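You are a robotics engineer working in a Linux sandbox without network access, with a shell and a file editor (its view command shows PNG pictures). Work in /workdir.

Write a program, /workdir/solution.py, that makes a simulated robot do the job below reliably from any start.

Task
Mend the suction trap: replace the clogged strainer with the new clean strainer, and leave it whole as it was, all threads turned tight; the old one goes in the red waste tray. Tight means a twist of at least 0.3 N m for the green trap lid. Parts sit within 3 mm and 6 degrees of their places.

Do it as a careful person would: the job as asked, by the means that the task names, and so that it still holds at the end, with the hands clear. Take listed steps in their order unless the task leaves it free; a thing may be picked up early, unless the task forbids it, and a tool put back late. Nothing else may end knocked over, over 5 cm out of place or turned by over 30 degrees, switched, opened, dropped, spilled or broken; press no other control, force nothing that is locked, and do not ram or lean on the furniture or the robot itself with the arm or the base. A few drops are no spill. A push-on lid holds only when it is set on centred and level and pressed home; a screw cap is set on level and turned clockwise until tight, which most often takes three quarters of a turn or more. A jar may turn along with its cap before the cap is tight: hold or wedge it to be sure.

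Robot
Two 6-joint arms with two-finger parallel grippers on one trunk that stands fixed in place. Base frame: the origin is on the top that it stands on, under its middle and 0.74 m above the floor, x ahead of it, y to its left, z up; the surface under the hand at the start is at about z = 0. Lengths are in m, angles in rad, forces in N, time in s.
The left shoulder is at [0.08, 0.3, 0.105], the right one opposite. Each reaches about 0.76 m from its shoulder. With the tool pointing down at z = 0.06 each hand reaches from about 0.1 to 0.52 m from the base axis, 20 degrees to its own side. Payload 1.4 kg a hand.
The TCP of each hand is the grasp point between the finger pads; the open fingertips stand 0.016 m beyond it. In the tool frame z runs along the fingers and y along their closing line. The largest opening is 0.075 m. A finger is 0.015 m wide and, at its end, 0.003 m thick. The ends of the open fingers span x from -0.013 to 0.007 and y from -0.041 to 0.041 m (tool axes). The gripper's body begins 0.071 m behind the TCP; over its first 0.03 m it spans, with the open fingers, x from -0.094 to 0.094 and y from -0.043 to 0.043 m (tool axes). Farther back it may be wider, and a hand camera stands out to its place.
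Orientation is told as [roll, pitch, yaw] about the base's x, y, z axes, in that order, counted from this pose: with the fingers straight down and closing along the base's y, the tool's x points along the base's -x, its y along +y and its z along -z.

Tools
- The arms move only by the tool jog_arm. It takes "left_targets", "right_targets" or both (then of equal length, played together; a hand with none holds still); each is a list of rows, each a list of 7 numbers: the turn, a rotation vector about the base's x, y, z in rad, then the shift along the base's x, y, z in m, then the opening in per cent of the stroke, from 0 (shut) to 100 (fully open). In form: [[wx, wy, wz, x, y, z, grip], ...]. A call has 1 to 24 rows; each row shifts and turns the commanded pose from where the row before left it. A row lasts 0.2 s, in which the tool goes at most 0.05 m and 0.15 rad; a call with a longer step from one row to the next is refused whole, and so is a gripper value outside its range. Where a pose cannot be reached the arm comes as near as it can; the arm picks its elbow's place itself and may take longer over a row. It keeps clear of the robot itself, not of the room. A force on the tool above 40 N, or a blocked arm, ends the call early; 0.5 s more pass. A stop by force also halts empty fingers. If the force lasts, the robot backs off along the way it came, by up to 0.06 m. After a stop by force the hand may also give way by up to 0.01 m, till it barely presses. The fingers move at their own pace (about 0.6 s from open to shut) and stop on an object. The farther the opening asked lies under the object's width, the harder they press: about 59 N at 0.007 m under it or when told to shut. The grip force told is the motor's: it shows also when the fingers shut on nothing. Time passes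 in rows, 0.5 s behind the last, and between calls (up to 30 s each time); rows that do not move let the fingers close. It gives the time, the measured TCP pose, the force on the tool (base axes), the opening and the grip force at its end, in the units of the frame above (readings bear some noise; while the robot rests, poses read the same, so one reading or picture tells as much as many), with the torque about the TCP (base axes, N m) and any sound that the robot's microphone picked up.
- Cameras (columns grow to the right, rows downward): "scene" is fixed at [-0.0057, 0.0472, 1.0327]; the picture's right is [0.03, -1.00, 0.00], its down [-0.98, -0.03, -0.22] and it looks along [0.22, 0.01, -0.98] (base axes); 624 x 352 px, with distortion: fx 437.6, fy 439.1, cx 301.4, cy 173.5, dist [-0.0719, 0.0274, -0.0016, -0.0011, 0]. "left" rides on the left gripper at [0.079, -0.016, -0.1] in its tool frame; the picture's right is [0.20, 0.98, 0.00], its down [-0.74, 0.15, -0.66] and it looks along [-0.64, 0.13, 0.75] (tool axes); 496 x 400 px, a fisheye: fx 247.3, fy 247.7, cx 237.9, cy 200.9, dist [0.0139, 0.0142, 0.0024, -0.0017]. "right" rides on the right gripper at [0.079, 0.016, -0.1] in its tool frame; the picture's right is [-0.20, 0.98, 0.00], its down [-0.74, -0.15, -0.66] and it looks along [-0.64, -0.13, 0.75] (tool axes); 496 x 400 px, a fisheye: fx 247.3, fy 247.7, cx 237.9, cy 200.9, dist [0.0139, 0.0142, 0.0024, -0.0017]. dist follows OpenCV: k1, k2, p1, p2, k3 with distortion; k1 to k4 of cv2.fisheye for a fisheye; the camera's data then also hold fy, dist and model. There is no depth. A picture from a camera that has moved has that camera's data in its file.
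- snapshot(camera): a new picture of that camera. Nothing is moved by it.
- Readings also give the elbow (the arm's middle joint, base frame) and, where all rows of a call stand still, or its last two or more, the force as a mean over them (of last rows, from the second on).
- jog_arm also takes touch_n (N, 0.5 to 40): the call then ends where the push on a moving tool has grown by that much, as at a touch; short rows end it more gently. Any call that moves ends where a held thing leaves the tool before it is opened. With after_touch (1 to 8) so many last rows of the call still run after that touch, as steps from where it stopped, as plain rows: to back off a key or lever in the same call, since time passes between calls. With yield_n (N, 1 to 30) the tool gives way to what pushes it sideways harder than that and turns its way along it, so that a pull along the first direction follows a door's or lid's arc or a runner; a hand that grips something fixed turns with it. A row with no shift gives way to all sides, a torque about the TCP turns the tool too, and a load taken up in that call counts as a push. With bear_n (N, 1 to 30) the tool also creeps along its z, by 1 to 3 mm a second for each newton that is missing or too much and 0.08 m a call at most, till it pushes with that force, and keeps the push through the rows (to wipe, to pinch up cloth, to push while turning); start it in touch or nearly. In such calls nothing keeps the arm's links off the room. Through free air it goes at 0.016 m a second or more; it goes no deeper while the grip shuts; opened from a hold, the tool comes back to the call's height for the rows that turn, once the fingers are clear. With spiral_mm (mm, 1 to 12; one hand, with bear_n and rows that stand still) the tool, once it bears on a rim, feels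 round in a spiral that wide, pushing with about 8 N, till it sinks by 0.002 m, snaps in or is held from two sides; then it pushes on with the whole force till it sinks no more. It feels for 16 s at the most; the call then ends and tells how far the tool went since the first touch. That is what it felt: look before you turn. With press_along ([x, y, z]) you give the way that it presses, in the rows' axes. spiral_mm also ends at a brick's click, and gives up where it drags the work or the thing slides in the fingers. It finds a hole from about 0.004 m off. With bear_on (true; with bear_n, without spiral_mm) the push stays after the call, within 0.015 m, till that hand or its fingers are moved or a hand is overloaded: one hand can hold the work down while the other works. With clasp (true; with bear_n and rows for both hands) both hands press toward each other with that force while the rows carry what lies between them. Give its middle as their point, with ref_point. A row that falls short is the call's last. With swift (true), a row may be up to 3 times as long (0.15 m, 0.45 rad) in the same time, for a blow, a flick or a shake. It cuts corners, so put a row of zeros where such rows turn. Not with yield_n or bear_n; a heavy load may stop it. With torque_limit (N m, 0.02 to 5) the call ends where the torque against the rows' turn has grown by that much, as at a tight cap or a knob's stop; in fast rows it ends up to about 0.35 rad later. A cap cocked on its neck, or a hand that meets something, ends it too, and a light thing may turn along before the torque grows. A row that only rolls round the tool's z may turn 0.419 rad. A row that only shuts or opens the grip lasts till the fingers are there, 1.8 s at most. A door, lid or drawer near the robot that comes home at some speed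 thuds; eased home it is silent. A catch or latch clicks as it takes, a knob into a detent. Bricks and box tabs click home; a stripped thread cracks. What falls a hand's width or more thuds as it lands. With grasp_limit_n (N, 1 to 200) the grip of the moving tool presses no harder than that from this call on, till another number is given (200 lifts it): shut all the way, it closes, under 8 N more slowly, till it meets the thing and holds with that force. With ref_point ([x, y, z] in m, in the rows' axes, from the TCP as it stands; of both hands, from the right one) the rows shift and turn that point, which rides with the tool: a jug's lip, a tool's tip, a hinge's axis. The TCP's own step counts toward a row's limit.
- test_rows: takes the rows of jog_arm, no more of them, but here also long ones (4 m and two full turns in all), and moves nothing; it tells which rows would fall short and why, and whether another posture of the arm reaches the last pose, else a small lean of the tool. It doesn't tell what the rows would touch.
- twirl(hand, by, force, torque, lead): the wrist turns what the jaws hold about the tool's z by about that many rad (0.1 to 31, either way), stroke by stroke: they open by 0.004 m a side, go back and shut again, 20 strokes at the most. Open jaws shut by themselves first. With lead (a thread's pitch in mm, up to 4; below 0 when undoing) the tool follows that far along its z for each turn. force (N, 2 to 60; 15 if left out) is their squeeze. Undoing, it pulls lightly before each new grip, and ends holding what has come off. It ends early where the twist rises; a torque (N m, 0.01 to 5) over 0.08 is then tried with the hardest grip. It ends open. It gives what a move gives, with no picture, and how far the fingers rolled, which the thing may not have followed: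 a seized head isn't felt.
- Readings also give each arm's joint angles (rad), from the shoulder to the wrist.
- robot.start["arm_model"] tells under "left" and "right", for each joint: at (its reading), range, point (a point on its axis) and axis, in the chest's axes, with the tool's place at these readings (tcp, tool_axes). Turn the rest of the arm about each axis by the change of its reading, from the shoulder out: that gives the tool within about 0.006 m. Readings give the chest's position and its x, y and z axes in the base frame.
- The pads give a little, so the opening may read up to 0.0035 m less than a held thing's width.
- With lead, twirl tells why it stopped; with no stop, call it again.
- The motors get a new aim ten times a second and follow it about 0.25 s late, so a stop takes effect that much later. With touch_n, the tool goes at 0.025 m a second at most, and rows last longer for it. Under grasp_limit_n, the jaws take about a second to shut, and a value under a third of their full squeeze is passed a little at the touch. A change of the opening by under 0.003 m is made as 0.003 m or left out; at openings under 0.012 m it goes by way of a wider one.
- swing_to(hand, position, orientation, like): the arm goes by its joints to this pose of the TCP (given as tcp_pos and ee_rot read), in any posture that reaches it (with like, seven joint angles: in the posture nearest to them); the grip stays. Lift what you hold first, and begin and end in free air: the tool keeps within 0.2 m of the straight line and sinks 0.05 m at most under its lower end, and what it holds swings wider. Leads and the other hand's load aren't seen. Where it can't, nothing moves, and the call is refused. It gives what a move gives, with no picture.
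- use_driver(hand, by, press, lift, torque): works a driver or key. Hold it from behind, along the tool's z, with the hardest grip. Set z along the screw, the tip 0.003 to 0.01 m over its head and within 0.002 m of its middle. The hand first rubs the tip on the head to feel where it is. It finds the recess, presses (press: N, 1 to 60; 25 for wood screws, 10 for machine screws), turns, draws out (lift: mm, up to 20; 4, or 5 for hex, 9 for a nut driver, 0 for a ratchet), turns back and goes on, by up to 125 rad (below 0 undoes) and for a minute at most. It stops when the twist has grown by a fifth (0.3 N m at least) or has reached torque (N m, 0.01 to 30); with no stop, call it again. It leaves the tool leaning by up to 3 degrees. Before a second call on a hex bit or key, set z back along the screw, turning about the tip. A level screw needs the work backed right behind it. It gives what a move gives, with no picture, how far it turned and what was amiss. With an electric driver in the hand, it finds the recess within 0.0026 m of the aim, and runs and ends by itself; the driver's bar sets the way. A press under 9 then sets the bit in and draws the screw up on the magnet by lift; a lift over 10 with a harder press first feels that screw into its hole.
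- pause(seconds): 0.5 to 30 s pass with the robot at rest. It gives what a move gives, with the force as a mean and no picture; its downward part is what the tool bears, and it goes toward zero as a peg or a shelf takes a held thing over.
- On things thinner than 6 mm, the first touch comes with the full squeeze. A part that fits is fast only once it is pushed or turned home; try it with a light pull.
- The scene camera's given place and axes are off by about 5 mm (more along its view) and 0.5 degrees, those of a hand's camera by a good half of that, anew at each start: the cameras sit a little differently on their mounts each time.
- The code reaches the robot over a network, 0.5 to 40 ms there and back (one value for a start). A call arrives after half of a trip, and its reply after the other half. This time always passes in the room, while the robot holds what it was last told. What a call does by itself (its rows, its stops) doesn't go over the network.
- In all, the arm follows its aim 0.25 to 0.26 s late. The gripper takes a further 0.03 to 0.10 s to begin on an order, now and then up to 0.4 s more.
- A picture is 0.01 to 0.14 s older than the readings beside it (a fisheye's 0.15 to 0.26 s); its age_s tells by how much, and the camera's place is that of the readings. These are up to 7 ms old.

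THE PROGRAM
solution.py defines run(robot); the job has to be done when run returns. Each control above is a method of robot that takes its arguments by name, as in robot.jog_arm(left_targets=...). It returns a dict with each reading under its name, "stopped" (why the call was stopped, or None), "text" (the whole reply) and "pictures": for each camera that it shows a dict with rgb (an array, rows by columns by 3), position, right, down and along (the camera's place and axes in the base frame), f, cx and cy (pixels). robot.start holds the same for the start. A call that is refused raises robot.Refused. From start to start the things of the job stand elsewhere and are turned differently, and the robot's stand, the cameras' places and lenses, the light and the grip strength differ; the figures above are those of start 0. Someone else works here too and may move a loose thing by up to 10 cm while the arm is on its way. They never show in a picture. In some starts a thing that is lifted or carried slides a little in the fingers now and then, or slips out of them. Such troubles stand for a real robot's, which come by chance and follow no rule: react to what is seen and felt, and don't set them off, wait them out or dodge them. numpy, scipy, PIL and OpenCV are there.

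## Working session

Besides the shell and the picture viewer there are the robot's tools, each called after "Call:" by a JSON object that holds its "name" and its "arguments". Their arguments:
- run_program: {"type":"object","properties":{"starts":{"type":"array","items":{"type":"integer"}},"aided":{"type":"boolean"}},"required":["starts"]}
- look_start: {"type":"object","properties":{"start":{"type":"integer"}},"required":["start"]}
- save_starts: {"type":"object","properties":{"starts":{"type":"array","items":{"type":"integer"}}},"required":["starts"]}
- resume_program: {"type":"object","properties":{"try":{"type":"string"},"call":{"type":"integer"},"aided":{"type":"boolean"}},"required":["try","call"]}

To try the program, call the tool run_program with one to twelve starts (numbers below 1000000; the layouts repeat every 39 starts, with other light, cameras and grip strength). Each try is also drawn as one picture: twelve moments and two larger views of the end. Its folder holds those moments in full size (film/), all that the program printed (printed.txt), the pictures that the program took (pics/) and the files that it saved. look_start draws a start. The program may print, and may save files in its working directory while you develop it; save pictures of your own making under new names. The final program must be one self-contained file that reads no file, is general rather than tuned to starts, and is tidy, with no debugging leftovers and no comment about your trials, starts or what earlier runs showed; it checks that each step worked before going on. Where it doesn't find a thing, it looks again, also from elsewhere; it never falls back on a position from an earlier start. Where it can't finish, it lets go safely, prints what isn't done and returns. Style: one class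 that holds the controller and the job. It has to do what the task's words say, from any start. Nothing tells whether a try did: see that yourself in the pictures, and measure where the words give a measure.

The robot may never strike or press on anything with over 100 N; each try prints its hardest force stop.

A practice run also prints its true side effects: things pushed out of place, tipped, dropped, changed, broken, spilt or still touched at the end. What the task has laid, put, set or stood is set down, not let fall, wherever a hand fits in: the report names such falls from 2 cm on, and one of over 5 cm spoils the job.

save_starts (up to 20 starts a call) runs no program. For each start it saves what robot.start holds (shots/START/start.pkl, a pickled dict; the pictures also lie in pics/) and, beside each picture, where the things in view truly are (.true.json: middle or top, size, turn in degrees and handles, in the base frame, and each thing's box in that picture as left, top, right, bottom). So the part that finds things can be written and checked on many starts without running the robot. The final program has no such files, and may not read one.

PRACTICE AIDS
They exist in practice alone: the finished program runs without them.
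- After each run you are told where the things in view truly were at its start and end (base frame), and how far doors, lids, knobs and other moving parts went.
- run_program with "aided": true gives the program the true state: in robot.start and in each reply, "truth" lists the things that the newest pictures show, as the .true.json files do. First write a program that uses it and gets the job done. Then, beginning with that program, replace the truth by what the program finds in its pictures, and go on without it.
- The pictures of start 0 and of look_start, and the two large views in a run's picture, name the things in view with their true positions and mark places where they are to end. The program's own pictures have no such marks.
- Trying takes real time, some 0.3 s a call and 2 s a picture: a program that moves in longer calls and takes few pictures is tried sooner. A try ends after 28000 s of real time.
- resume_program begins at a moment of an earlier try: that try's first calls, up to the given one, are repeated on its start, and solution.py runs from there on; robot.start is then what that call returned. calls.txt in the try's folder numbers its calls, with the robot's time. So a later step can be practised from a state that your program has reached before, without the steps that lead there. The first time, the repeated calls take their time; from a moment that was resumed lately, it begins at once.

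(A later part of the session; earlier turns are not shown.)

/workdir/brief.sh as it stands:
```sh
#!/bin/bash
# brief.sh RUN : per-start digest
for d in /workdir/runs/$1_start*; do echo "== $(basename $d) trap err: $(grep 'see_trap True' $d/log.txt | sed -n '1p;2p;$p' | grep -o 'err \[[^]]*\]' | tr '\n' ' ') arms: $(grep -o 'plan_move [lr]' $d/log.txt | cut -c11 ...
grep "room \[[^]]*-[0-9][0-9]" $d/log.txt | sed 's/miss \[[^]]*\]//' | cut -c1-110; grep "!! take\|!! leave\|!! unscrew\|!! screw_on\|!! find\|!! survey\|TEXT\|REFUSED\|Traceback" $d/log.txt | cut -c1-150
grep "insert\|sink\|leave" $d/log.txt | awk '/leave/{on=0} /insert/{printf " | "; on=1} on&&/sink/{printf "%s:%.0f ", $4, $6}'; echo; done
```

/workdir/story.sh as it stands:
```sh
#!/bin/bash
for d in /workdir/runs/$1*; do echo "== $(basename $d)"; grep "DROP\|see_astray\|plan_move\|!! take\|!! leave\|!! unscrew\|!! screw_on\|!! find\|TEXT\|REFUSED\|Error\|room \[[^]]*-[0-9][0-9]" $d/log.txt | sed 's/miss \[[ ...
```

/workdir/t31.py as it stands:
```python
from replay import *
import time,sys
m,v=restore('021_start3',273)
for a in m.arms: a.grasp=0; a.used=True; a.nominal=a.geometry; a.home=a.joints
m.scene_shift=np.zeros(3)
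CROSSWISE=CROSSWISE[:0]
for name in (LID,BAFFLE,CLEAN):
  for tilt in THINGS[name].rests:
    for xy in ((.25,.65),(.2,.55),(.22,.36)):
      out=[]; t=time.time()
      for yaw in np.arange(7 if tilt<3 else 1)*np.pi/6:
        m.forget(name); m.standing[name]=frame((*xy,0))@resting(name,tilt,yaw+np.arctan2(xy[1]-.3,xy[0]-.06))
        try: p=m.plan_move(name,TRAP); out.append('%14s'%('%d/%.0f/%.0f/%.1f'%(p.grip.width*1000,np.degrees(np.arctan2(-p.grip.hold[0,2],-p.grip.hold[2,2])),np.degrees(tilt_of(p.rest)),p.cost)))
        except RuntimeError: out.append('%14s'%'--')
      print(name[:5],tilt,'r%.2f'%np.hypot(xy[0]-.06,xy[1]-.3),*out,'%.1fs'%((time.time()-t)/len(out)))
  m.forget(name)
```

Call:
{"name": "run_program", "arguments": {"starts": [8,9,11,15,16,17,18,19], "aided": true}}

```text
start 8: the program ran to its end; ended at 638 s after 390 calls; force stops 0; side effects: none; picture: runs/028_start8/film.png
truly, at the start (base frame, m): suction trap middle [0.345, 0.04, 0.049], turned -82.0 degrees; clean strainer middle [0.108, 0.071, 0.04], turned -140.0 degrees; green trap lid middle [0.345, 0.04, 0.107], turned -82.0 degrees; red waste tray top [0.207, -0.156, 0.004], turned -73.0 degrees; yellow probe middle [0.391, -0.382, 0.019], turned -90.0 degrees; green plugger middle [0.359, -0.382, 0.019], turned -90.0 degrees; blue mirror middle [0.327, -0.387, 0.019], turned -90.0 degrees; instrument rest middle [0.31, -0.368, 0.01], turned -90.0 degrees; black spatula middle [0.295, -0.386, 0.019], turned -90.0 degrees; purple burnisher middle [0.263, -0.382, 0.019], turned -90.0 degrees; red scaler middle [0.231, -0.382, 0.019], turned -90.0 degrees; leaflet middle [0.624, -0.28, 0.133], turned -90.0 degrees; leaflet middle [0.604, 0.165,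 0.133], turned -84.0 degrees; red waste tray middle [0.207, -0.156, 0.014], turned -73.0 degrees; large cassette lid middle [0.437, -0.61, 0.125], turned to 112.0 degrees (shut 0.0, open 112.0); large steel cassette middle [0.31, -0.61, 0.018], turned -90.0 degrees
truly, at the end (base frame, m): suction trap middle [0.345, 0.04, 0.049], turned -82.0 degrees; green trap lid middle [0.345, 0.04, 0.107], turned -44.0 degrees; clogged strainer middle [0.206, -0.158, 0.044], turned -112.0 degrees; red waste tray top [0.207, -0.156, 0.004], turned -73.0 degrees; purple burnisher middle [0.263, -0.382, 0.019], turned -90.0 degrees; red scaler middle [0.231, -0.382, 0.019], turned -90.0 degrees; black spatula middle [0.295, -0.386, 0.019], turned -90.0 degrees; blue mirror middle [0.327, -0.387, 0.019], turned -90.0 degrees; instrument rest middle [0.31, -0.368, 0.01], turned -90.0 degrees; green plugger middle [0.359, -0.382, 0.019], turned -90.0 degrees; yellow probe middle [0.391, -0.382, 0.019], turned -90.0 degrees; large steel cassette middle [0.31, -0.61, 0.018], turned -90.0 degrees; large cassette lid middle [0.437, -0.61, 0.125], turned to 112.0 degrees (shut 0.0, open 112.0); red waste tray middle [0.207, -0.156, 0.014], turned -73.0 degrees; leaflet middle [0.624, -0.28, 0.133], turned -90.0 degrees; leaflet middle [0.604, 0.165, 0.133], turned -84.0 degrees
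truly, parts that move: large cassette lid turns from 0 (shut) to 112 (open) degrees: 112 at the start, 112 to 112 on the way, 112 at the end
Setback: the left arm was stopped.
The trap is mended.
calls 390 pics 63 clock 637.9 cpu 28

start 9: the program ran to its end; ended at 691 s after 461 calls; force stops 0; side effects: none; picture: runs/028_start9/film.png
truly, at the start (base frame, m): suction trap middle [0.39, 0.083, 0.049], turned -70.0 degrees; clean strainer middle [0.24, 0.106, 0.04], turned 14.0 degrees; green trap lid middle [0.39, 0.083, 0.107], turned -70.0 degrees; red waste tray top [0.174, -0.064, 0.004], turned -69.0 degrees; yellow probe middle [0.391, -0.382, 0.019], turned -90.0 degrees; green plugger middle [0.359, -0.382, 0.019], turned -90.0 degrees; blue mirror middle [0.327, -0.387, 0.019], turned -90.0 degrees; instrument rest middle [0.31, -0.368, 0.01], turned -90.0 degrees; black spatula middle [0.295, -0.386, 0.019], turned -90.0 degrees; purple burnisher middle [0.263, -0.382, 0.019], turned -90.0 degrees; red scaler middle [0.231, -0.382, 0.019], turned -90.0 degrees; leaflet middle [0.624, -0.28, 0.133], turned -90.0 degrees; leaflet middle [0.653, 0.176, 0.133], turned -92.0 degrees; large cassette lid middle [0.437, -0.61, 0.125], turned to 112.0 degrees (shut 0.0, open 112.0); red waste tray middle [0.174, -0.064, 0.014], turned -69.0 degrees; large steel cassette middle [0.31, -0.61, 0.018], turned -90.0 degrees
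truly, at the end (base frame, m): suction trap middle [0.39, 0.083, 0.049], turned -70.0 degrees; green trap lid middle [0.39, 0.083, 0.107], turned -35.0 degrees; clogged strainer middle [0.173, -0.06, 0.044], turned -110.0 degrees; red waste tray top [0.174, -0.064, 0.004], turned -69.0 degrees; yellow probe middle [0.391, -0.382, 0.019], turned -90.0 degrees; green plugger middle [0.359, -0.382, 0.019], turned -90.0 degrees; blue mirror middle [0.327, -0.387, 0.019], turned -90.0 degrees; instrument rest middle [0.31, -0.368, 0.01], turned -90.0 degrees; black spatula middle [0.295, -0.386, 0.019], turned -90.0 degrees; purple burnisher middle [0.263, -0.382, 0.019], turned -90.0 degrees; red scaler middle [0.231, -0.382, 0.019], turned -90.0 degrees; leaflet middle [0.624, -0.28, 0.133], turned -90.0 degrees; large cassette lid middle [0.437, -0.61, 0.125], turned to 112.0 degrees (shut 0.0, open 112.0); red waste tray middle [0.174, -0.064, 0.014], turned -69.0 degrees; large steel cassette middle [0.31, -0.61, 0.018], turned -90.0 degrees
truly, parts that move: large cassette lid turns from 0 (shut) to 112 (open) degrees: 112 at the start, 112 to 112 on the way, 112 at the end
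The trap is mended.
calls 461 pics 69 clock 690.5 cpu 26

start 11: the program ran to its end; ended at 771 s after 502 calls; force stops 0; side effects: none; picture: runs/028_start11/film.png
truly, at the start (base frame, m): suction trap middle [0.16, 0.021, 0.049], turned -76.0 degrees; clean strainer middle [0.236, 0.214, 0.04], turned 21.0 degrees; green trap lid middle [0.16, 0.021, 0.107], turned -76.0 degrees; red waste tray top [0.256, -0.218, 0.004], turned -103.0 degrees; leaflet middle [0.574, -0.33, 0.133], turned -90.0 degrees; yellow probe middle [0.341, -0.432, 0.019], turned -90.0 degrees; green plugger middle [0.309, -0.432, 0.019], turned -90.0 degrees; red waste tray middle [0.256, -0.218, 0.014], turned -103.0 degrees; leaflet middle [0.512, 0.116, 0.133], turned -93.0 degrees; blue mirror middle [0.277, -0.437, 0.019], turned -90.0 degrees; instrument rest middle [0.26, -0.418, 0.01], turned -90.0 degrees; black spatula middle [0.245, -0.436, 0.019], turned -90.0 degrees; purple burnisher middle [0.213, -0.432, 0.019], turned -90.0 degrees; red scaler middle [0.181, -0.432, 0.019], turned -90.0 degrees; large cassette lid middle [0.387, -0.66, 0.125], turned to 112.0 degrees (shut 0.0, open 112.0); large steel cassette middle [0.26, -0.66, 0.018], turned -90.0 degrees
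truly, at the end (base frame, m): suction trap middle [0.16, 0.021, 0.049], turned -76.0 degrees; green trap lid middle [0.16, 0.021, 0.107], turned -42.0 degrees; clogged strainer middle [0.255, -0.22, 0.044], turned -127.0 degrees; red waste tray top [0.256, -0.218, 0.004], turned -103.0 degrees; green plugger middle [0.309, -0.432, 0.019], turned -90.0 degrees; black spatula middle [0.245, -0.436, 0.019], turned -90.0 degrees; blue mirror middle [0.277, -0.437, 0.019], turned -90.0 degrees; yellow probe middle [0.341, -0.432, 0.019], turned -90.0 degrees; purple burnisher middle [0.213, -0.432, 0.019], turned -90.0 degrees; instrument rest middle [0.26, -0.418, 0.01], turned -90.0 degrees; red waste tray middle [0.256, -0.218, 0.014], turned -103.0 degrees; red scaler middle [0.181, -0.432, 0.019], turned -90.0 degrees; leaflet middle [0.574, -0.33, 0.133], turned -90.0 degrees; leaflet middle [0.512, 0.116, 0.133], turned -93.0 degrees; large cassette lid middle [0.387, -0.66, 0.125], turned to 112.0 degrees (shut 0.0, open 112.0); large steel cassette middle [0.26, -0.66, 0.018], turned -90.0 degrees
truly, parts that move: large cassette lid turns from 0 (shut) to 112 (open) degrees: 112 at the start, 112 to 112 on the way, 112 at the end
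The trap is mended.
calls 502 pics 72 clock 771.0 cpu 29

start 15: the program ran to its end; ended at 598 s after 370 calls; force stops 0; side effects: none; picture: runs/028_start15/film.png
truly, at the start (base frame, m): suction trap middle [0.188, 0.052, 0.049], turned -102.0 degrees; clean strainer middle [0.304, 0.258, 0.04], turned 148.0 degrees; green trap lid middle [0.188, 0.052, 0.107], turned -102.0 degrees; red waste tray top [0.404, -0.055, 0.004], turned -98.0 degrees; yellow probe middle [0.391, -0.382, 0.019], turned -90.0 degrees; green plugger middle [0.359, -0.382, 0.019], turned -90.0 degrees; blue mirror middle [0.327, -0.387, 0.019], turned -90.0 degrees; instrument rest middle [0.31, -0.368, 0.01], turned -90.0 degrees; black spatula middle [0.295, -0.386, 0.019], turned -90.0 degrees; purple burnisher middle [0.263, -0.382, 0.019], turned -90.0 degrees; red scaler middle [0.231, -0.382, 0.019], turned -90.0 degrees; leaflet middle [0.624, -0.28, 0.133], turned -90.0 degrees; red waste tray middle [0.404, -0.055, 0.014], turned -98.0 degrees; leaflet middle [0.65, 0.159, 0.133], turned -89.0 degrees; large cassette lid middle [0.437, -0.61, 0.125], turned to 112.0 degrees (shut 0.0, open 112.0); large steel cassette middle [0.31, -0.61, 0.018], turned -90.0 degrees
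truly, at the end (base frame, m): suction trap middle [0.188, 0.052, 0.049], turned -102.0 degrees; green trap lid middle [0.188, 0.052, 0.107], turned -65.0 degrees; clogged strainer middle [0.409, -0.055, 0.044], turned -86.0 degrees; red waste tray top [0.404, -0.055, 0.004], turned -98.0 degrees; yellow probe middle [0.391, -0.382, 0.019], turned -90.0 degrees; green plugger middle [0.359, -0.382, 0.019], turned -90.0 degrees; blue mirror middle [0.327, -0.387, 0.019], turned -90.0 degrees; instrument rest middle [0.31, -0.368, 0.01], turned -90.0 degrees; black spatula middle [0.295, -0.386, 0.019], turned -90.0 degrees; purple burnisher middle [0.263, -0.382, 0.019], turned -90.0 degrees; red scaler middle [0.231, -0.382, 0.019], turned -90.0 degrees; leaflet middle [0.624, -0.28, 0.133], turned -90.0 degrees; red waste tray middle [0.404, -0.055, 0.014], turned -98.0 degrees; large cassette lid middle [0.437, -0.61, 0.125], turned to 112.0 degrees (shut 0.0, open 112.0); large steel cassette middle [0.31, -0.61, 0.018], turned -90.0 degrees
truly, parts that move: large cassette lid turns from 0 (shut) to 112 (open) degrees: 112 at the start, 112 to 112 on the way, 112 at the end
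Setback: the clean strainer is elsewhere than planned.
The trap is mended.
calls 370 pics 63 clock 597.5 cpu 25

start 16: the program ran to its end; ended at 589 s after 357 calls; force stops 0; side effects: none; picture: runs/028_start16/film.png
truly, at the start (base frame, m): suction trap middle [0.236, 0.431, 0.049], turned -38.0 degrees; clean strainer middle [0.265, 0.625, 0.04], turned 44.0 degrees; green trap lid middle [0.236, 0.431, 0.107], turned -38.0 degrees; large steel cassette middle [0.31, -0.26, 0.018], turned -90.0 degrees; large cassette lid middle [0.437, -0.26, 0.125], turned to 112.0 degrees (shut 0.0, open 112.0); blue mirror middle [0.327, -0.037, 0.019], turned -90.0 degrees; black spatula middle [0.295, -0.036, 0.019], turned -90.0 degrees; purple burnisher middle [0.263, -0.032, 0.019], turned -90.0 degrees; green plugger middle [0.359, -0.032, 0.019], turned -90.0 degrees; red scaler middle [0.231, -0.032, 0.019], turned -90.0 degrees; instrument rest middle [0.31, -0.018, 0.01], turned -90.0 degrees; yellow probe middle [0.391, -0.032, 0.019], turned -90.0 degrees; leaflet middle [0.547, 0.521, 0.133], turned -95.0 degrees; red waste tray middle [0.277, 0.225, 0.014], turned -81.0 degrees
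truly, at the end (base frame, m): suction trap middle [0.236, 0.431, 0.049], turned -38.0 degrees; green trap lid middle [0.236, 0.431, 0.107], turned -3.0 degrees; clogged strainer middle [0.275, 0.226, 0.044], turned -99.0 degrees; red waste tray top [0.277, 0.225, 0.004], turned -81.0 degrees; large steel cassette middle [0.31, -0.26, 0.018], turned -90.0 degrees; large cassette lid middle [0.437, -0.26, 0.125], turned to 112.0 degrees (shut 0.0, open 112.0); red waste tray middle [0.277, 0.225, 0.014], turned -81.0 degrees; blue mirror middle [0.327, -0.037, 0.019], turned -90.0 degrees; black spatula middle [0.295, -0.036, 0.019], turned -90.0 degrees; purple burnisher middle [0.263, -0.032, 0.019], turned -90.0 degrees; green plugger middle [0.359, -0.032, 0.019], turned -90.0 degrees; red scaler middle [0.231, -0.032, 0.019], turned -90.0 degrees; instrument rest middle [0.31, -0.018, 0.01], turned -90.0 degrees; yellow probe middle [0.391, -0.032, 0.019], turned -90.0 degrees; leaflet middle [0.547, 0.521, 0.133], turned -95.0 degrees
truly, parts that move: large cassette lid turns from 0 (shut) to 112 (open) degrees: 112 at the start, 112 to 112 on the way, 112 at the end
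The trap is mended.
calls 357 pics 59 clock 589.2 cpu 25

start 17: the program ran to its end; ended at 586 s after 357 calls; force stops 0; side effects: none; picture: runs/028_start17/film.png
truly, at the start (base frame, m): suction trap middle [0.355, 0.315, 0.049], turned -127.0 degrees; clean strainer middle [0.159, 0.444, 0.04], turned 44.0 degrees; green trap lid middle [0.355, 0.315, 0.107], turned -127.0 degrees; red waste tray top [0.305, 0.062, 0.004], turned -72.0 degrees; large steel cassette middle [0.31, -0.36, 0.018], turned -90.0 degrees; large cassette lid middle [0.437, -0.36, 0.125], turned to 112.0 degrees (shut 0.0, open 112.0); blue mirror middle [0.327, -0.137, 0.019], turned -90.0 degrees; black spatula middle [0.295, -0.136, 0.019], turned -90.0 degrees; purple burnisher middle [0.263, -0.132, 0.019], turned -90.0 degrees; green plugger middle [0.359, -0.132, 0.019], turned -90.0 degrees; instrument rest middle [0.31, -0.118, 0.01], turned -90.0 degrees; red scaler middle [0.231, -0.132, 0.019], turned -90.0 degrees; yellow probe middle [0.391, -0.132, 0.019], turned -90.0 degrees; leaflet middle [0.638, 0.427, 0.133], turned -87.0 degrees; red waste tray middle [0.305, 0.062, 0.014], turned -72.0 degrees; leaflet middle [0.624, -0.03, 0.133], turned -90.0 degrees
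truly, at the end (base frame, m): suction trap middle [0.355, 0.315, 0.049], turned -127.0 degrees; green trap lid middle [0.355, 0.315, 0.107], turned -90.0 degrees; clogged strainer middle [0.305, 0.064, 0.044], turned -174.0 degrees; red waste tray top [0.305, 0.062, 0.004], turned -72.0 degrees; large steel cassette middle [0.31, -0.36, 0.018], turned -90.0 degrees; large cassette lid middle [0.437, -0.36, 0.125], turned to 112.0 degrees (shut 0.0, open 112.0); blue mirror middle [0.327, -0.137, 0.019], turned -90.0 degrees; black spatula middle [0.295, -0.136, 0.019], turned -90.0 degrees; purple burnisher middle [0.263, -0.132, 0.019], turned -90.0 degrees; green plugger middle [0.359, -0.132, 0.019], turned -90.0 degrees; instrument rest middle [0.31, -0.118, 0.01], turned -90.0 degrees; red scaler middle [0.231, -0.132, 0.019], turned -90.0 degrees; yellow probe middle [0.391, -0.132, 0.019], turned -90.0 degrees; red waste tray middle [0.305, 0.062, 0.014], turned -72.0 degrees; leaflet middle [0.638, 0.427, 0.133], turned -87.0 degrees; leaflet middle [0.624, -0.03, 0.133], turned -90.0 degrees
truly, parts that move: large cassette lid turns from 0 (shut) to 112 (open) degrees: 112 at the start, 112 to 112 on the way, 112 at the end
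The trap is mended.
calls 357 pics 60 clock 585.8 cpu 23

start 18: the program ran to its end; ended at 588 s after 358 calls; force stops 0; side effects: none; picture: runs/028_start18/film.png
truly, at the start (base frame, m): suction trap middle [0.309, 0.398, 0.049], turned -131.0 degrees; clean strainer middle [0.129, 0.531, 0.04], turned -107.0 degrees; green trap lid middle [0.309, 0.398, 0.107], turned -131.0 degrees; red waste tray top [0.243, 0.184, 0.004], turned -114.0 degrees; large cassette lid middle [0.387, -0.26, 0.125], turned to 112.0 degrees (shut 0.0, open 112.0); large steel cassette middle [0.26, -0.26, 0.018], turned -90.0 degrees; blue mirror middle [0.277, -0.037, 0.019], turned -90.0 degrees; green plugger middle [0.309, -0.032, 0.019], turned -90.0 degrees; yellow probe middle [0.341, -0.032, 0.019], turned -90.0 degrees; black spatula middle [0.245, -0.036, 0.019], turned -90.0 degrees; instrument rest middle [0.26, -0.018, 0.01], turned -90.0 degrees; purple burnisher middle [0.213, -0.032, 0.019], turned -90.0 degrees; red scaler middle [0.181, -0.032, 0.019], turned -90.0 degrees; leaflet middle [0.547, 0.521, 0.133], turned -91.0 degrees; red waste tray middle [0.243, 0.184, 0.014], turned -114.0 degrees; leaflet middle [0.574, 0.07, 0.133], turned -90.0 degrees
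truly, at the end (base frame, m): suction trap middle [0.309, 0.398, 0.049], turned -131.0 degrees; green trap lid middle [0.309, 0.398, 0.107], turned -76.0 degrees; clogged strainer middle [0.244, 0.186, 0.044], turned 174.0 degrees; red waste tray top [0.243, 0.184, 0.004], turned -114.0 degrees; large cassette lid middle [0.387, -0.26, 0.125], turned to 112.0 degrees (shut 0.0, open 112.0); large steel cassette middle [0.26, -0.26, 0.018], turned -90.0 degrees; red waste tray middle [0.243, 0.184, 0.014], turned -114.0 degrees; blue mirror middle [0.277, -0.037, 0.019], turned -90.0 degrees; green plugger middle [0.309, -0.032, 0.019], turned -90.0 degrees; yellow probe middle [0.341, -0.032, 0.019], turned -90.0 degrees; black spatula middle [0.245, -0.036, 0.019], turned -90.0 degrees; instrument rest middle [0.26, -0.018, 0.01], turned -90.0 degrees; purple burnisher middle [0.213, -0.032, 0.019], turned -90.0 degrees; red scaler middle [0.181, -0.032, 0.019], turned -90.0 degrees; leaflet middle [0.547, 0.521, 0.133], turned -91.0 degrees; leaflet middle [0.574, 0.07, 0.133], turned -90.0 degrees
truly, parts that move: large cassette lid turns from 0 (shut) to 112 (open) degrees: 112 at the start, 112 to 112 on the way, 112 at the end
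Setback: the clean strainer is elsewhere than planned.
The trap is mended.
calls 358 pics 61 clock 587.5 cpu 25

start 19: the program ran to its end; ended at 614 s after 379 calls; force stops 0; side effects: none; picture: runs/028_start19/film.png
truly, at the start (base frame, m): suction trap middle [0.207, 0.092, 0.049], turned -77.0 degrees; clean strainer middle [0.35, 0.107, 0.04], turned 109.0 degrees; green trap lid middle [0.207, 0.092, 0.107], turned -77.0 degrees; red waste tray top [0.324, -0.121, 0.004], turned -72.0 degrees; yellow probe middle [0.391, -0.382, 0.019], turned -90.0 degrees; green plugger middle [0.359, -0.382, 0.019], turned -90.0 degrees; blue mirror middle [0.327, -0.387, 0.019], turned -90.0 degrees; instrument rest middle [0.31, -0.368, 0.01], turned -90.0 degrees; black spatula middle [0.295, -0.386, 0.019], turned -90.0 degrees; purple burnisher middle [0.263, -0.382, 0.019], turned -90.0 degrees; red scaler middle [0.231, -0.382, 0.019], turned -90.0 degrees; red waste tray middle [0.324, -0.121, 0.014], turned -72.0 degrees; leaflet middle [0.624, -0.28, 0.133], turned -90.0 degrees; leaflet middle [0.581, 0.157, 0.133], turned -90.0 degrees; large cassette lid middle [0.437, -0.61, 0.125], turned to 112.0 degrees (shut 0.0, open 112.0); large steel cassette middle [0.31, -0.61, 0.018], turned -90.0 degrees
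truly, at the end (base frame, m): suction trap middle [0.207, 0.092, 0.049], turned -77.0 degrees; green trap lid middle [0.207, 0.092, 0.107], turned -53.0 degrees; clogged strainer middle [0.325, -0.124, 0.044], turned -79.0 degrees; red waste tray top [0.324, -0.121, 0.004], turned -72.0 degrees; yellow probe middle [0.391, -0.382, 0.019], turned -90.0 degrees; green plugger middle [0.359, -0.382, 0.019], turned -90.0 degrees; blue mirror middle [0.327, -0.387, 0.019], turned -90.0 degrees; instrument rest middle [0.31, -0.368, 0.01], turned -90.0 degrees; black spatula middle [0.295, -0.386, 0.019], turned -90.0 degrees; purple burnisher middle [0.263, -0.382, 0.019], turned -90.0 degrees; red scaler middle [0.231, -0.382, 0.019], turned -90.0 degrees; red waste tray middle [0.324, -0.121, 0.014], turned -72.0 degrees; leaflet middle [0.624, -0.28, 0.133], turned -90.0 degrees; large cassette lid middle [0.437, -0.61, 0.125], turned to 112.0 degrees (shut 0.0, open 112.0); large steel cassette middle [0.31, -0.61, 0.018], turned -90.0 degrees; leaflet middle [0.581, 0.157, 0.133], turned -90.0 degrees
truly, parts that move: large cassette lid turns from 0 (shut) to 112 (open) degrees: 112 at the start, 112 to 112 on the way, 112 at the end
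The trap is mended.
calls 379 pics 63 clock 613.8 cpu 26
```

```bash
cd /workdir && ./brief.sh 028
```

```text
== 028_start11 trap err: err [6.7 -5.9 0.0] err [5.9 -3.7 0.0] err [5.5 -6.3 0.0]  arms: llllrrllllll
 | -8:-0 -22:0 -36:0 -49:1 -63:2 -2:4  | -8:2 -8:6 -8:-0 -2:3  | -8:0 -7:1 -2:3 
== 028_start15 trap err: err [13.6 7.6 -0.0] err [4.4 0.2 0.0] err [3.8 -4.7 -0.0]  arms: lllllllllllll
 156  264.8   !! take the clean strainer is elsewhere than planned
 | -8:0 -22:-0 -36:-0 -49:-0 -63:1 -2:3  | -8:1 -8:2 -2:3  | -8:1 -7:8 -7:0 -2:3 
== 028_start16 trap err: err [-1.9 15.3 0.0] err [-1.1 13.3 0.0] err [-1.9 13.5 0.0]  arms: llllllllllll
 | -8:-0 -22:0 -36:0 -49:1 -63:2 -2:3  | -8:0 -8:2 -2:3  | -8:-1 -7:1 -2:2 
== 028_start17 trap err: err [5.0 3.0 -0.0] err [1.3 0.3 0.0] err [1.2 -0.5 0.0]  arms: llllllllllll
 | -8:-0 -22:-0 -36:-0 -49:0 -63:2 -2:2  | -8:0 -8:0 -2:2  | -8:1 -7:0 -2:2 
== 028_start18 trap err: err [-6.5 -9.9 0.0] err [0.1 0.6 0.0] err [1.7 0.1 0.0]  arms: lllllllllllll
 147  253.8   !! take the clean strainer is elsewhere than planned
 | -8:1 -22:1 -36:2 -49:2 -63:1 -2:4  | -8:2 -8:0 -2:3  | -8:0 -7:-0 -2:2 
== 028_start19 trap err: err [1.1 2.6 0.0] err [4.1 1.8 0.0] err [2.2 -2.7 -0.0]  arms: llllllllllll
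 | -8:5 -8:-0 -22:-0 -36:1 -49:-0 -63:3 -2:5  | -8:0 -8:0 -2:2  | -8:-1 -7:1 -2:3 
== 028_start8 trap err: err [6.9 3.2 0.0] err [2.1 -0.2 0.0] err [2.8 -0.9 -0.0]  arms: lllllllllllll
  89  172.8   TEXT stopped in row 7 (left hand): the held thing left the tool; the commanded pose is now the measured one []
  89  172.8   !! take the left arm was stopped
 | -8:0 -22:-0 -36:-0 -49:-0 -63:2 -2:3  | -8:2 -8:-2 -2:2  | -8:-0 -7:1 -2:3 
== 028_start9 trap err: err [9.6 13.1 0.0] err [0.1 0.8 0.0] err [-0.7 0.7 0.0]  arms: llllllllllll
 | -8:4 -22:4 -36:17 -8:7 -8:-4 -22:-3 -36:-2 -49:-4 -63:2 -2:4  | -8:-8 -8:8 -8:-4 -2:3  | -8:-1 -7:6 -7:6 -7:9 -7:6 -7:6 -7:-0 -2:2 
```

```bash
cd /workdir && cat replay.py | head -50; python3 t31.py 2>&1 | tail -22; ./story.sh 027_start14 | head -40
```

```text
from dev import *
for f in sorted(glob.glob('/workdir/src/[f-z]_*.py')): pass
exec(''.join(open(f).read() for f in sorted(glob.glob('/workdir/src/[f-z]_*.py'))))
import os
class Fake:
    Refused=KeyError
    def snapshot(s,camera): return {'pictures':{camera:s.pic}}
def picfile(run,call):
    d=f'/workdir/runs/{run}'; calls=sorted(int(os.path.basename(x)[:-4]) for x in glob.glob(d+'/st/*.pkl'))
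    pics=sorted(glob.glob(d+'/pics/*.png'),key=lambda x:int(os.path.basename(x).split('_')[0]))
    return pics[len(pics)-len(calls):][calls.index(call)]
def fix(m):
    for a in m.arms:
        if not hasattr(a,"nominal"): a.nominal=a.geometry; a.home=a.joints; m.base_shift=lambda *a:np.zeros(3)
    m.__dict__.setdefault("scene_shift",np.zeros(3))
def restore(run,call):
    d=f'/workdir/runs/{run}'; m=TrapMender.__new__(TrapMender); m.__dict__.update(pickle.load(open(f'{d}/st/{call}.pkl','rb')))
    m.seen_bare=np.unpackbits(m.seen_bare)[:CELLS[...,0].size].reshape(CELLS.shape[:2]).astype(bool)
    f=picfile(run,call); cam=f.split('_')[-1][:-4]; pic=json.load(open(f[:-4]+'.json')); pic['rgb']=cv2.imread(f)[...,::-1].copy()
    m.robot=Fake(); m.robot.pic=pic; fix(m)
    arm={'left':m.arms[0],'right':m.arms[1],'scene':None}[cam]
    return m,m.look(arm)
FITS=[]; _fit=fit
def fit(*a,**k):
    r=_fit(*a,**k); FITS.append(r); return r
def shot(v,fits=None,pad=15):
    fits=fits or [max(FITS,key=lambda f:f.share)]; FITS.clear()
    im=cut(draw(v,fits),v,fits[0],pad).copy() if fits[0].edges is not None else draw(v,[]); cv2.putText(im,' '.join('%.2f'%f.share for f in fits),(5,25),0,.8,(0,255,255),2); return im
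import dev; dev.fit=fit
green 2.3 r0.40 6/-150/132/13.7 6/-150/132/13.6 6/-150/132/11.2   44/88/32/5.1   44/88/32/2.2  44/88/32/11.8             -- 1.5s
green 2.3 r0.29 6/-150/132/14.3 6/-150/132/12.6 6/-150/132/10.8   44/88/32/5.5   44/88/32/2.1 6/-132/132/10.6             -- 1.7s
green 2.3 r0.17             -- 6/-150/132/11.5 6/-132/132/11.5   44/88/32/6.7   44/88/32/2.4 6/-132/132/10.7 6/-132/132/10.7 2.3s
green 3.14 r0.40 6/-132/132/10.2 1.9s
green 3.14 r0.29 6/-150/132/10.3 2.1s
green 3.14 r0.17 6/-150/132/10.6 2.1s
blue  2.11 r0.40 60/125/121/10.7 60/125/121/10.7 60/-125/121/10.5   60/80/36/4.4  60/-80/36/2.8  60/-80/36/2.8  60/-80/36/2.7 1.5s
blue  2.11 r0.29 60/125/121/10.1 60/125/121/10.4  60/100/54/5.1  60/100/54/2.9   60/80/36/2.7  60/-80/36/2.7  60/-80/36/2.7 1.6s
blue  2.11 r0.17 60/125/121/13.2 60/125/121/12.4  60/100/54/5.7  60/100/54/3.5   60/80/36/3.1 60/-100/54/5.3 60/-125/121/9.9 1.5s
blue  3.14 r0.40 60/-125/121/10.4 1.6s
blue  3.14 r0.29 60/-160/121/10.2 1.6s
blue  3.14 r0.17 60/-160/121/10.3 2.1s
clean 1.57 r0.40 60/100/26/10.1   14/90/26/3.1    14/75/9/3.1    14/75/9/1.6    14/60/0/1.1   14/-45/0/0.9   14/-45/0/0.5 1.8s
clean 1.57 r0.29   14/90/26/1.2   14/90/26/1.6   14/90/26/2.0    14/60/0/1.0    14/60/0/1.1   14/-45/0/1.0  60/-70/26/1.7 1.8s
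clean 1.57 r0.17   14/90/26/1.3   14/90/26/2.3   14/90/26/1.8    14/75/9/2.1    14/60/0/2.1 60/-100/26/10.4 60/-70/26/13.3 1.7s
clean 2.27 r0.40             --             -- 60/100/26/14.3 60/-100/26/10.6   14/90/26/5.5  60/-70/17/5.6  60/-70/17/5.2 1.4s
clean 2.27 r0.29             --             -- 60/-130/90/11.0   14/90/26/6.3   14/90/26/5.9  60/-70/26/5.7 60/-100/26/9.1 1.4s
clean 2.27 r0.17             --             -- 60/-130/90/11.4   14/90/26/7.8   14/90/26/7.0 60/-100/26/10.1 60/-130/90/10.6 1.3s
== 027_start14
77  P w 0.044 lean 12 rest 0 cost 0.99 table [445 140 0]
93  DROP green lid [440 267 160]
95  !! leave dropped
98  see_astray green lid True at [472 185 43] tilt 179.9 tt 180
98  P w 0.022 lean 12 rest 0 cost 0.93 table [260 275 0]
122  P w 0.014 lean 18 rest 0 cost 0.31 waste tray [227 87 4]
134  DROP clogged strainer [286 138 85]
136  !! leave dropped
140  see_astray clogged strainer False -
145  see_astray clogged strainer False -
147  see_astray clogged strainer False -
149  see_astray clogged strainer False -
151  see_astray clogged strainer True at [336 210 53] tilt 130.1 tt 91
151  P right w 0.06 lean 100 rest 26 cost 13.88 table [375 95 0]
159  !! take the clogged strainer is not where it should be
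164  see_astray clogged strainer False -
170  see_astray clogged strainer True at [344 195 30] tilt 90.0 tt 91
170  P right w 0.014 lean 90 rest 26 cost 6.33 table [375 95 0]
180  !! take the clogged strainer is not where it should be
185  see_astray clogged strainer False -
191  see_astray clogged strainer True at [346 194 30] tilt 90.0 tt 90
191  P right w 0.014 lean 90 rest 26 cost 7.00 table [375 95 0]
200  !! take the clogged strainer is not where it should be
205  see_astray clogged strainer False -
211  see_astray clogged strainer True at [348 195 28] tilt 90.0 tt 90
211  P w 0.014 lean 90 rest 26 cost 7.05 table [400 40 0]
238  see_astray clogged strainer True at [397 67 -0] tilt 0.0 tt 0
238  P w 0.014 lean 12 rest 0 cost 0.21 waste tray [227 87 4]
259  P w 0.014 lean 18 rest 0 cost 0.31 suction trap [407 318 35]
294  P w 0.022 lean 12 rest 0 cost 0.21 suction trap [407 324 85]
297  !! take the blue baffle is elsewhere than planned
298  P w 0.022 lean 12 rest 0 cost 0.39 suction trap [407 324 85]
327  P w 0.006 lean -132 rest 132 cost 10.43 table [425 100 0]
352  see_astray green lid True at [431 87 45] tilt 131.8 tt 131
352  P w 0.006 lean -132 rest 132 cost 11.19 table [430 85 0]
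379  see_astray green lid True at [396 102 43] tilt 131.8 tt 131
379  P w 0.006 lean -132 rest 132 cost 10.91 table [410 95 0]
409  see_astray green lid True at [402 83 46] tilt 131.8 tt 131
409  P w 0.006 lean -132 rest 132 cost 11.18 table [410 85 0]
```

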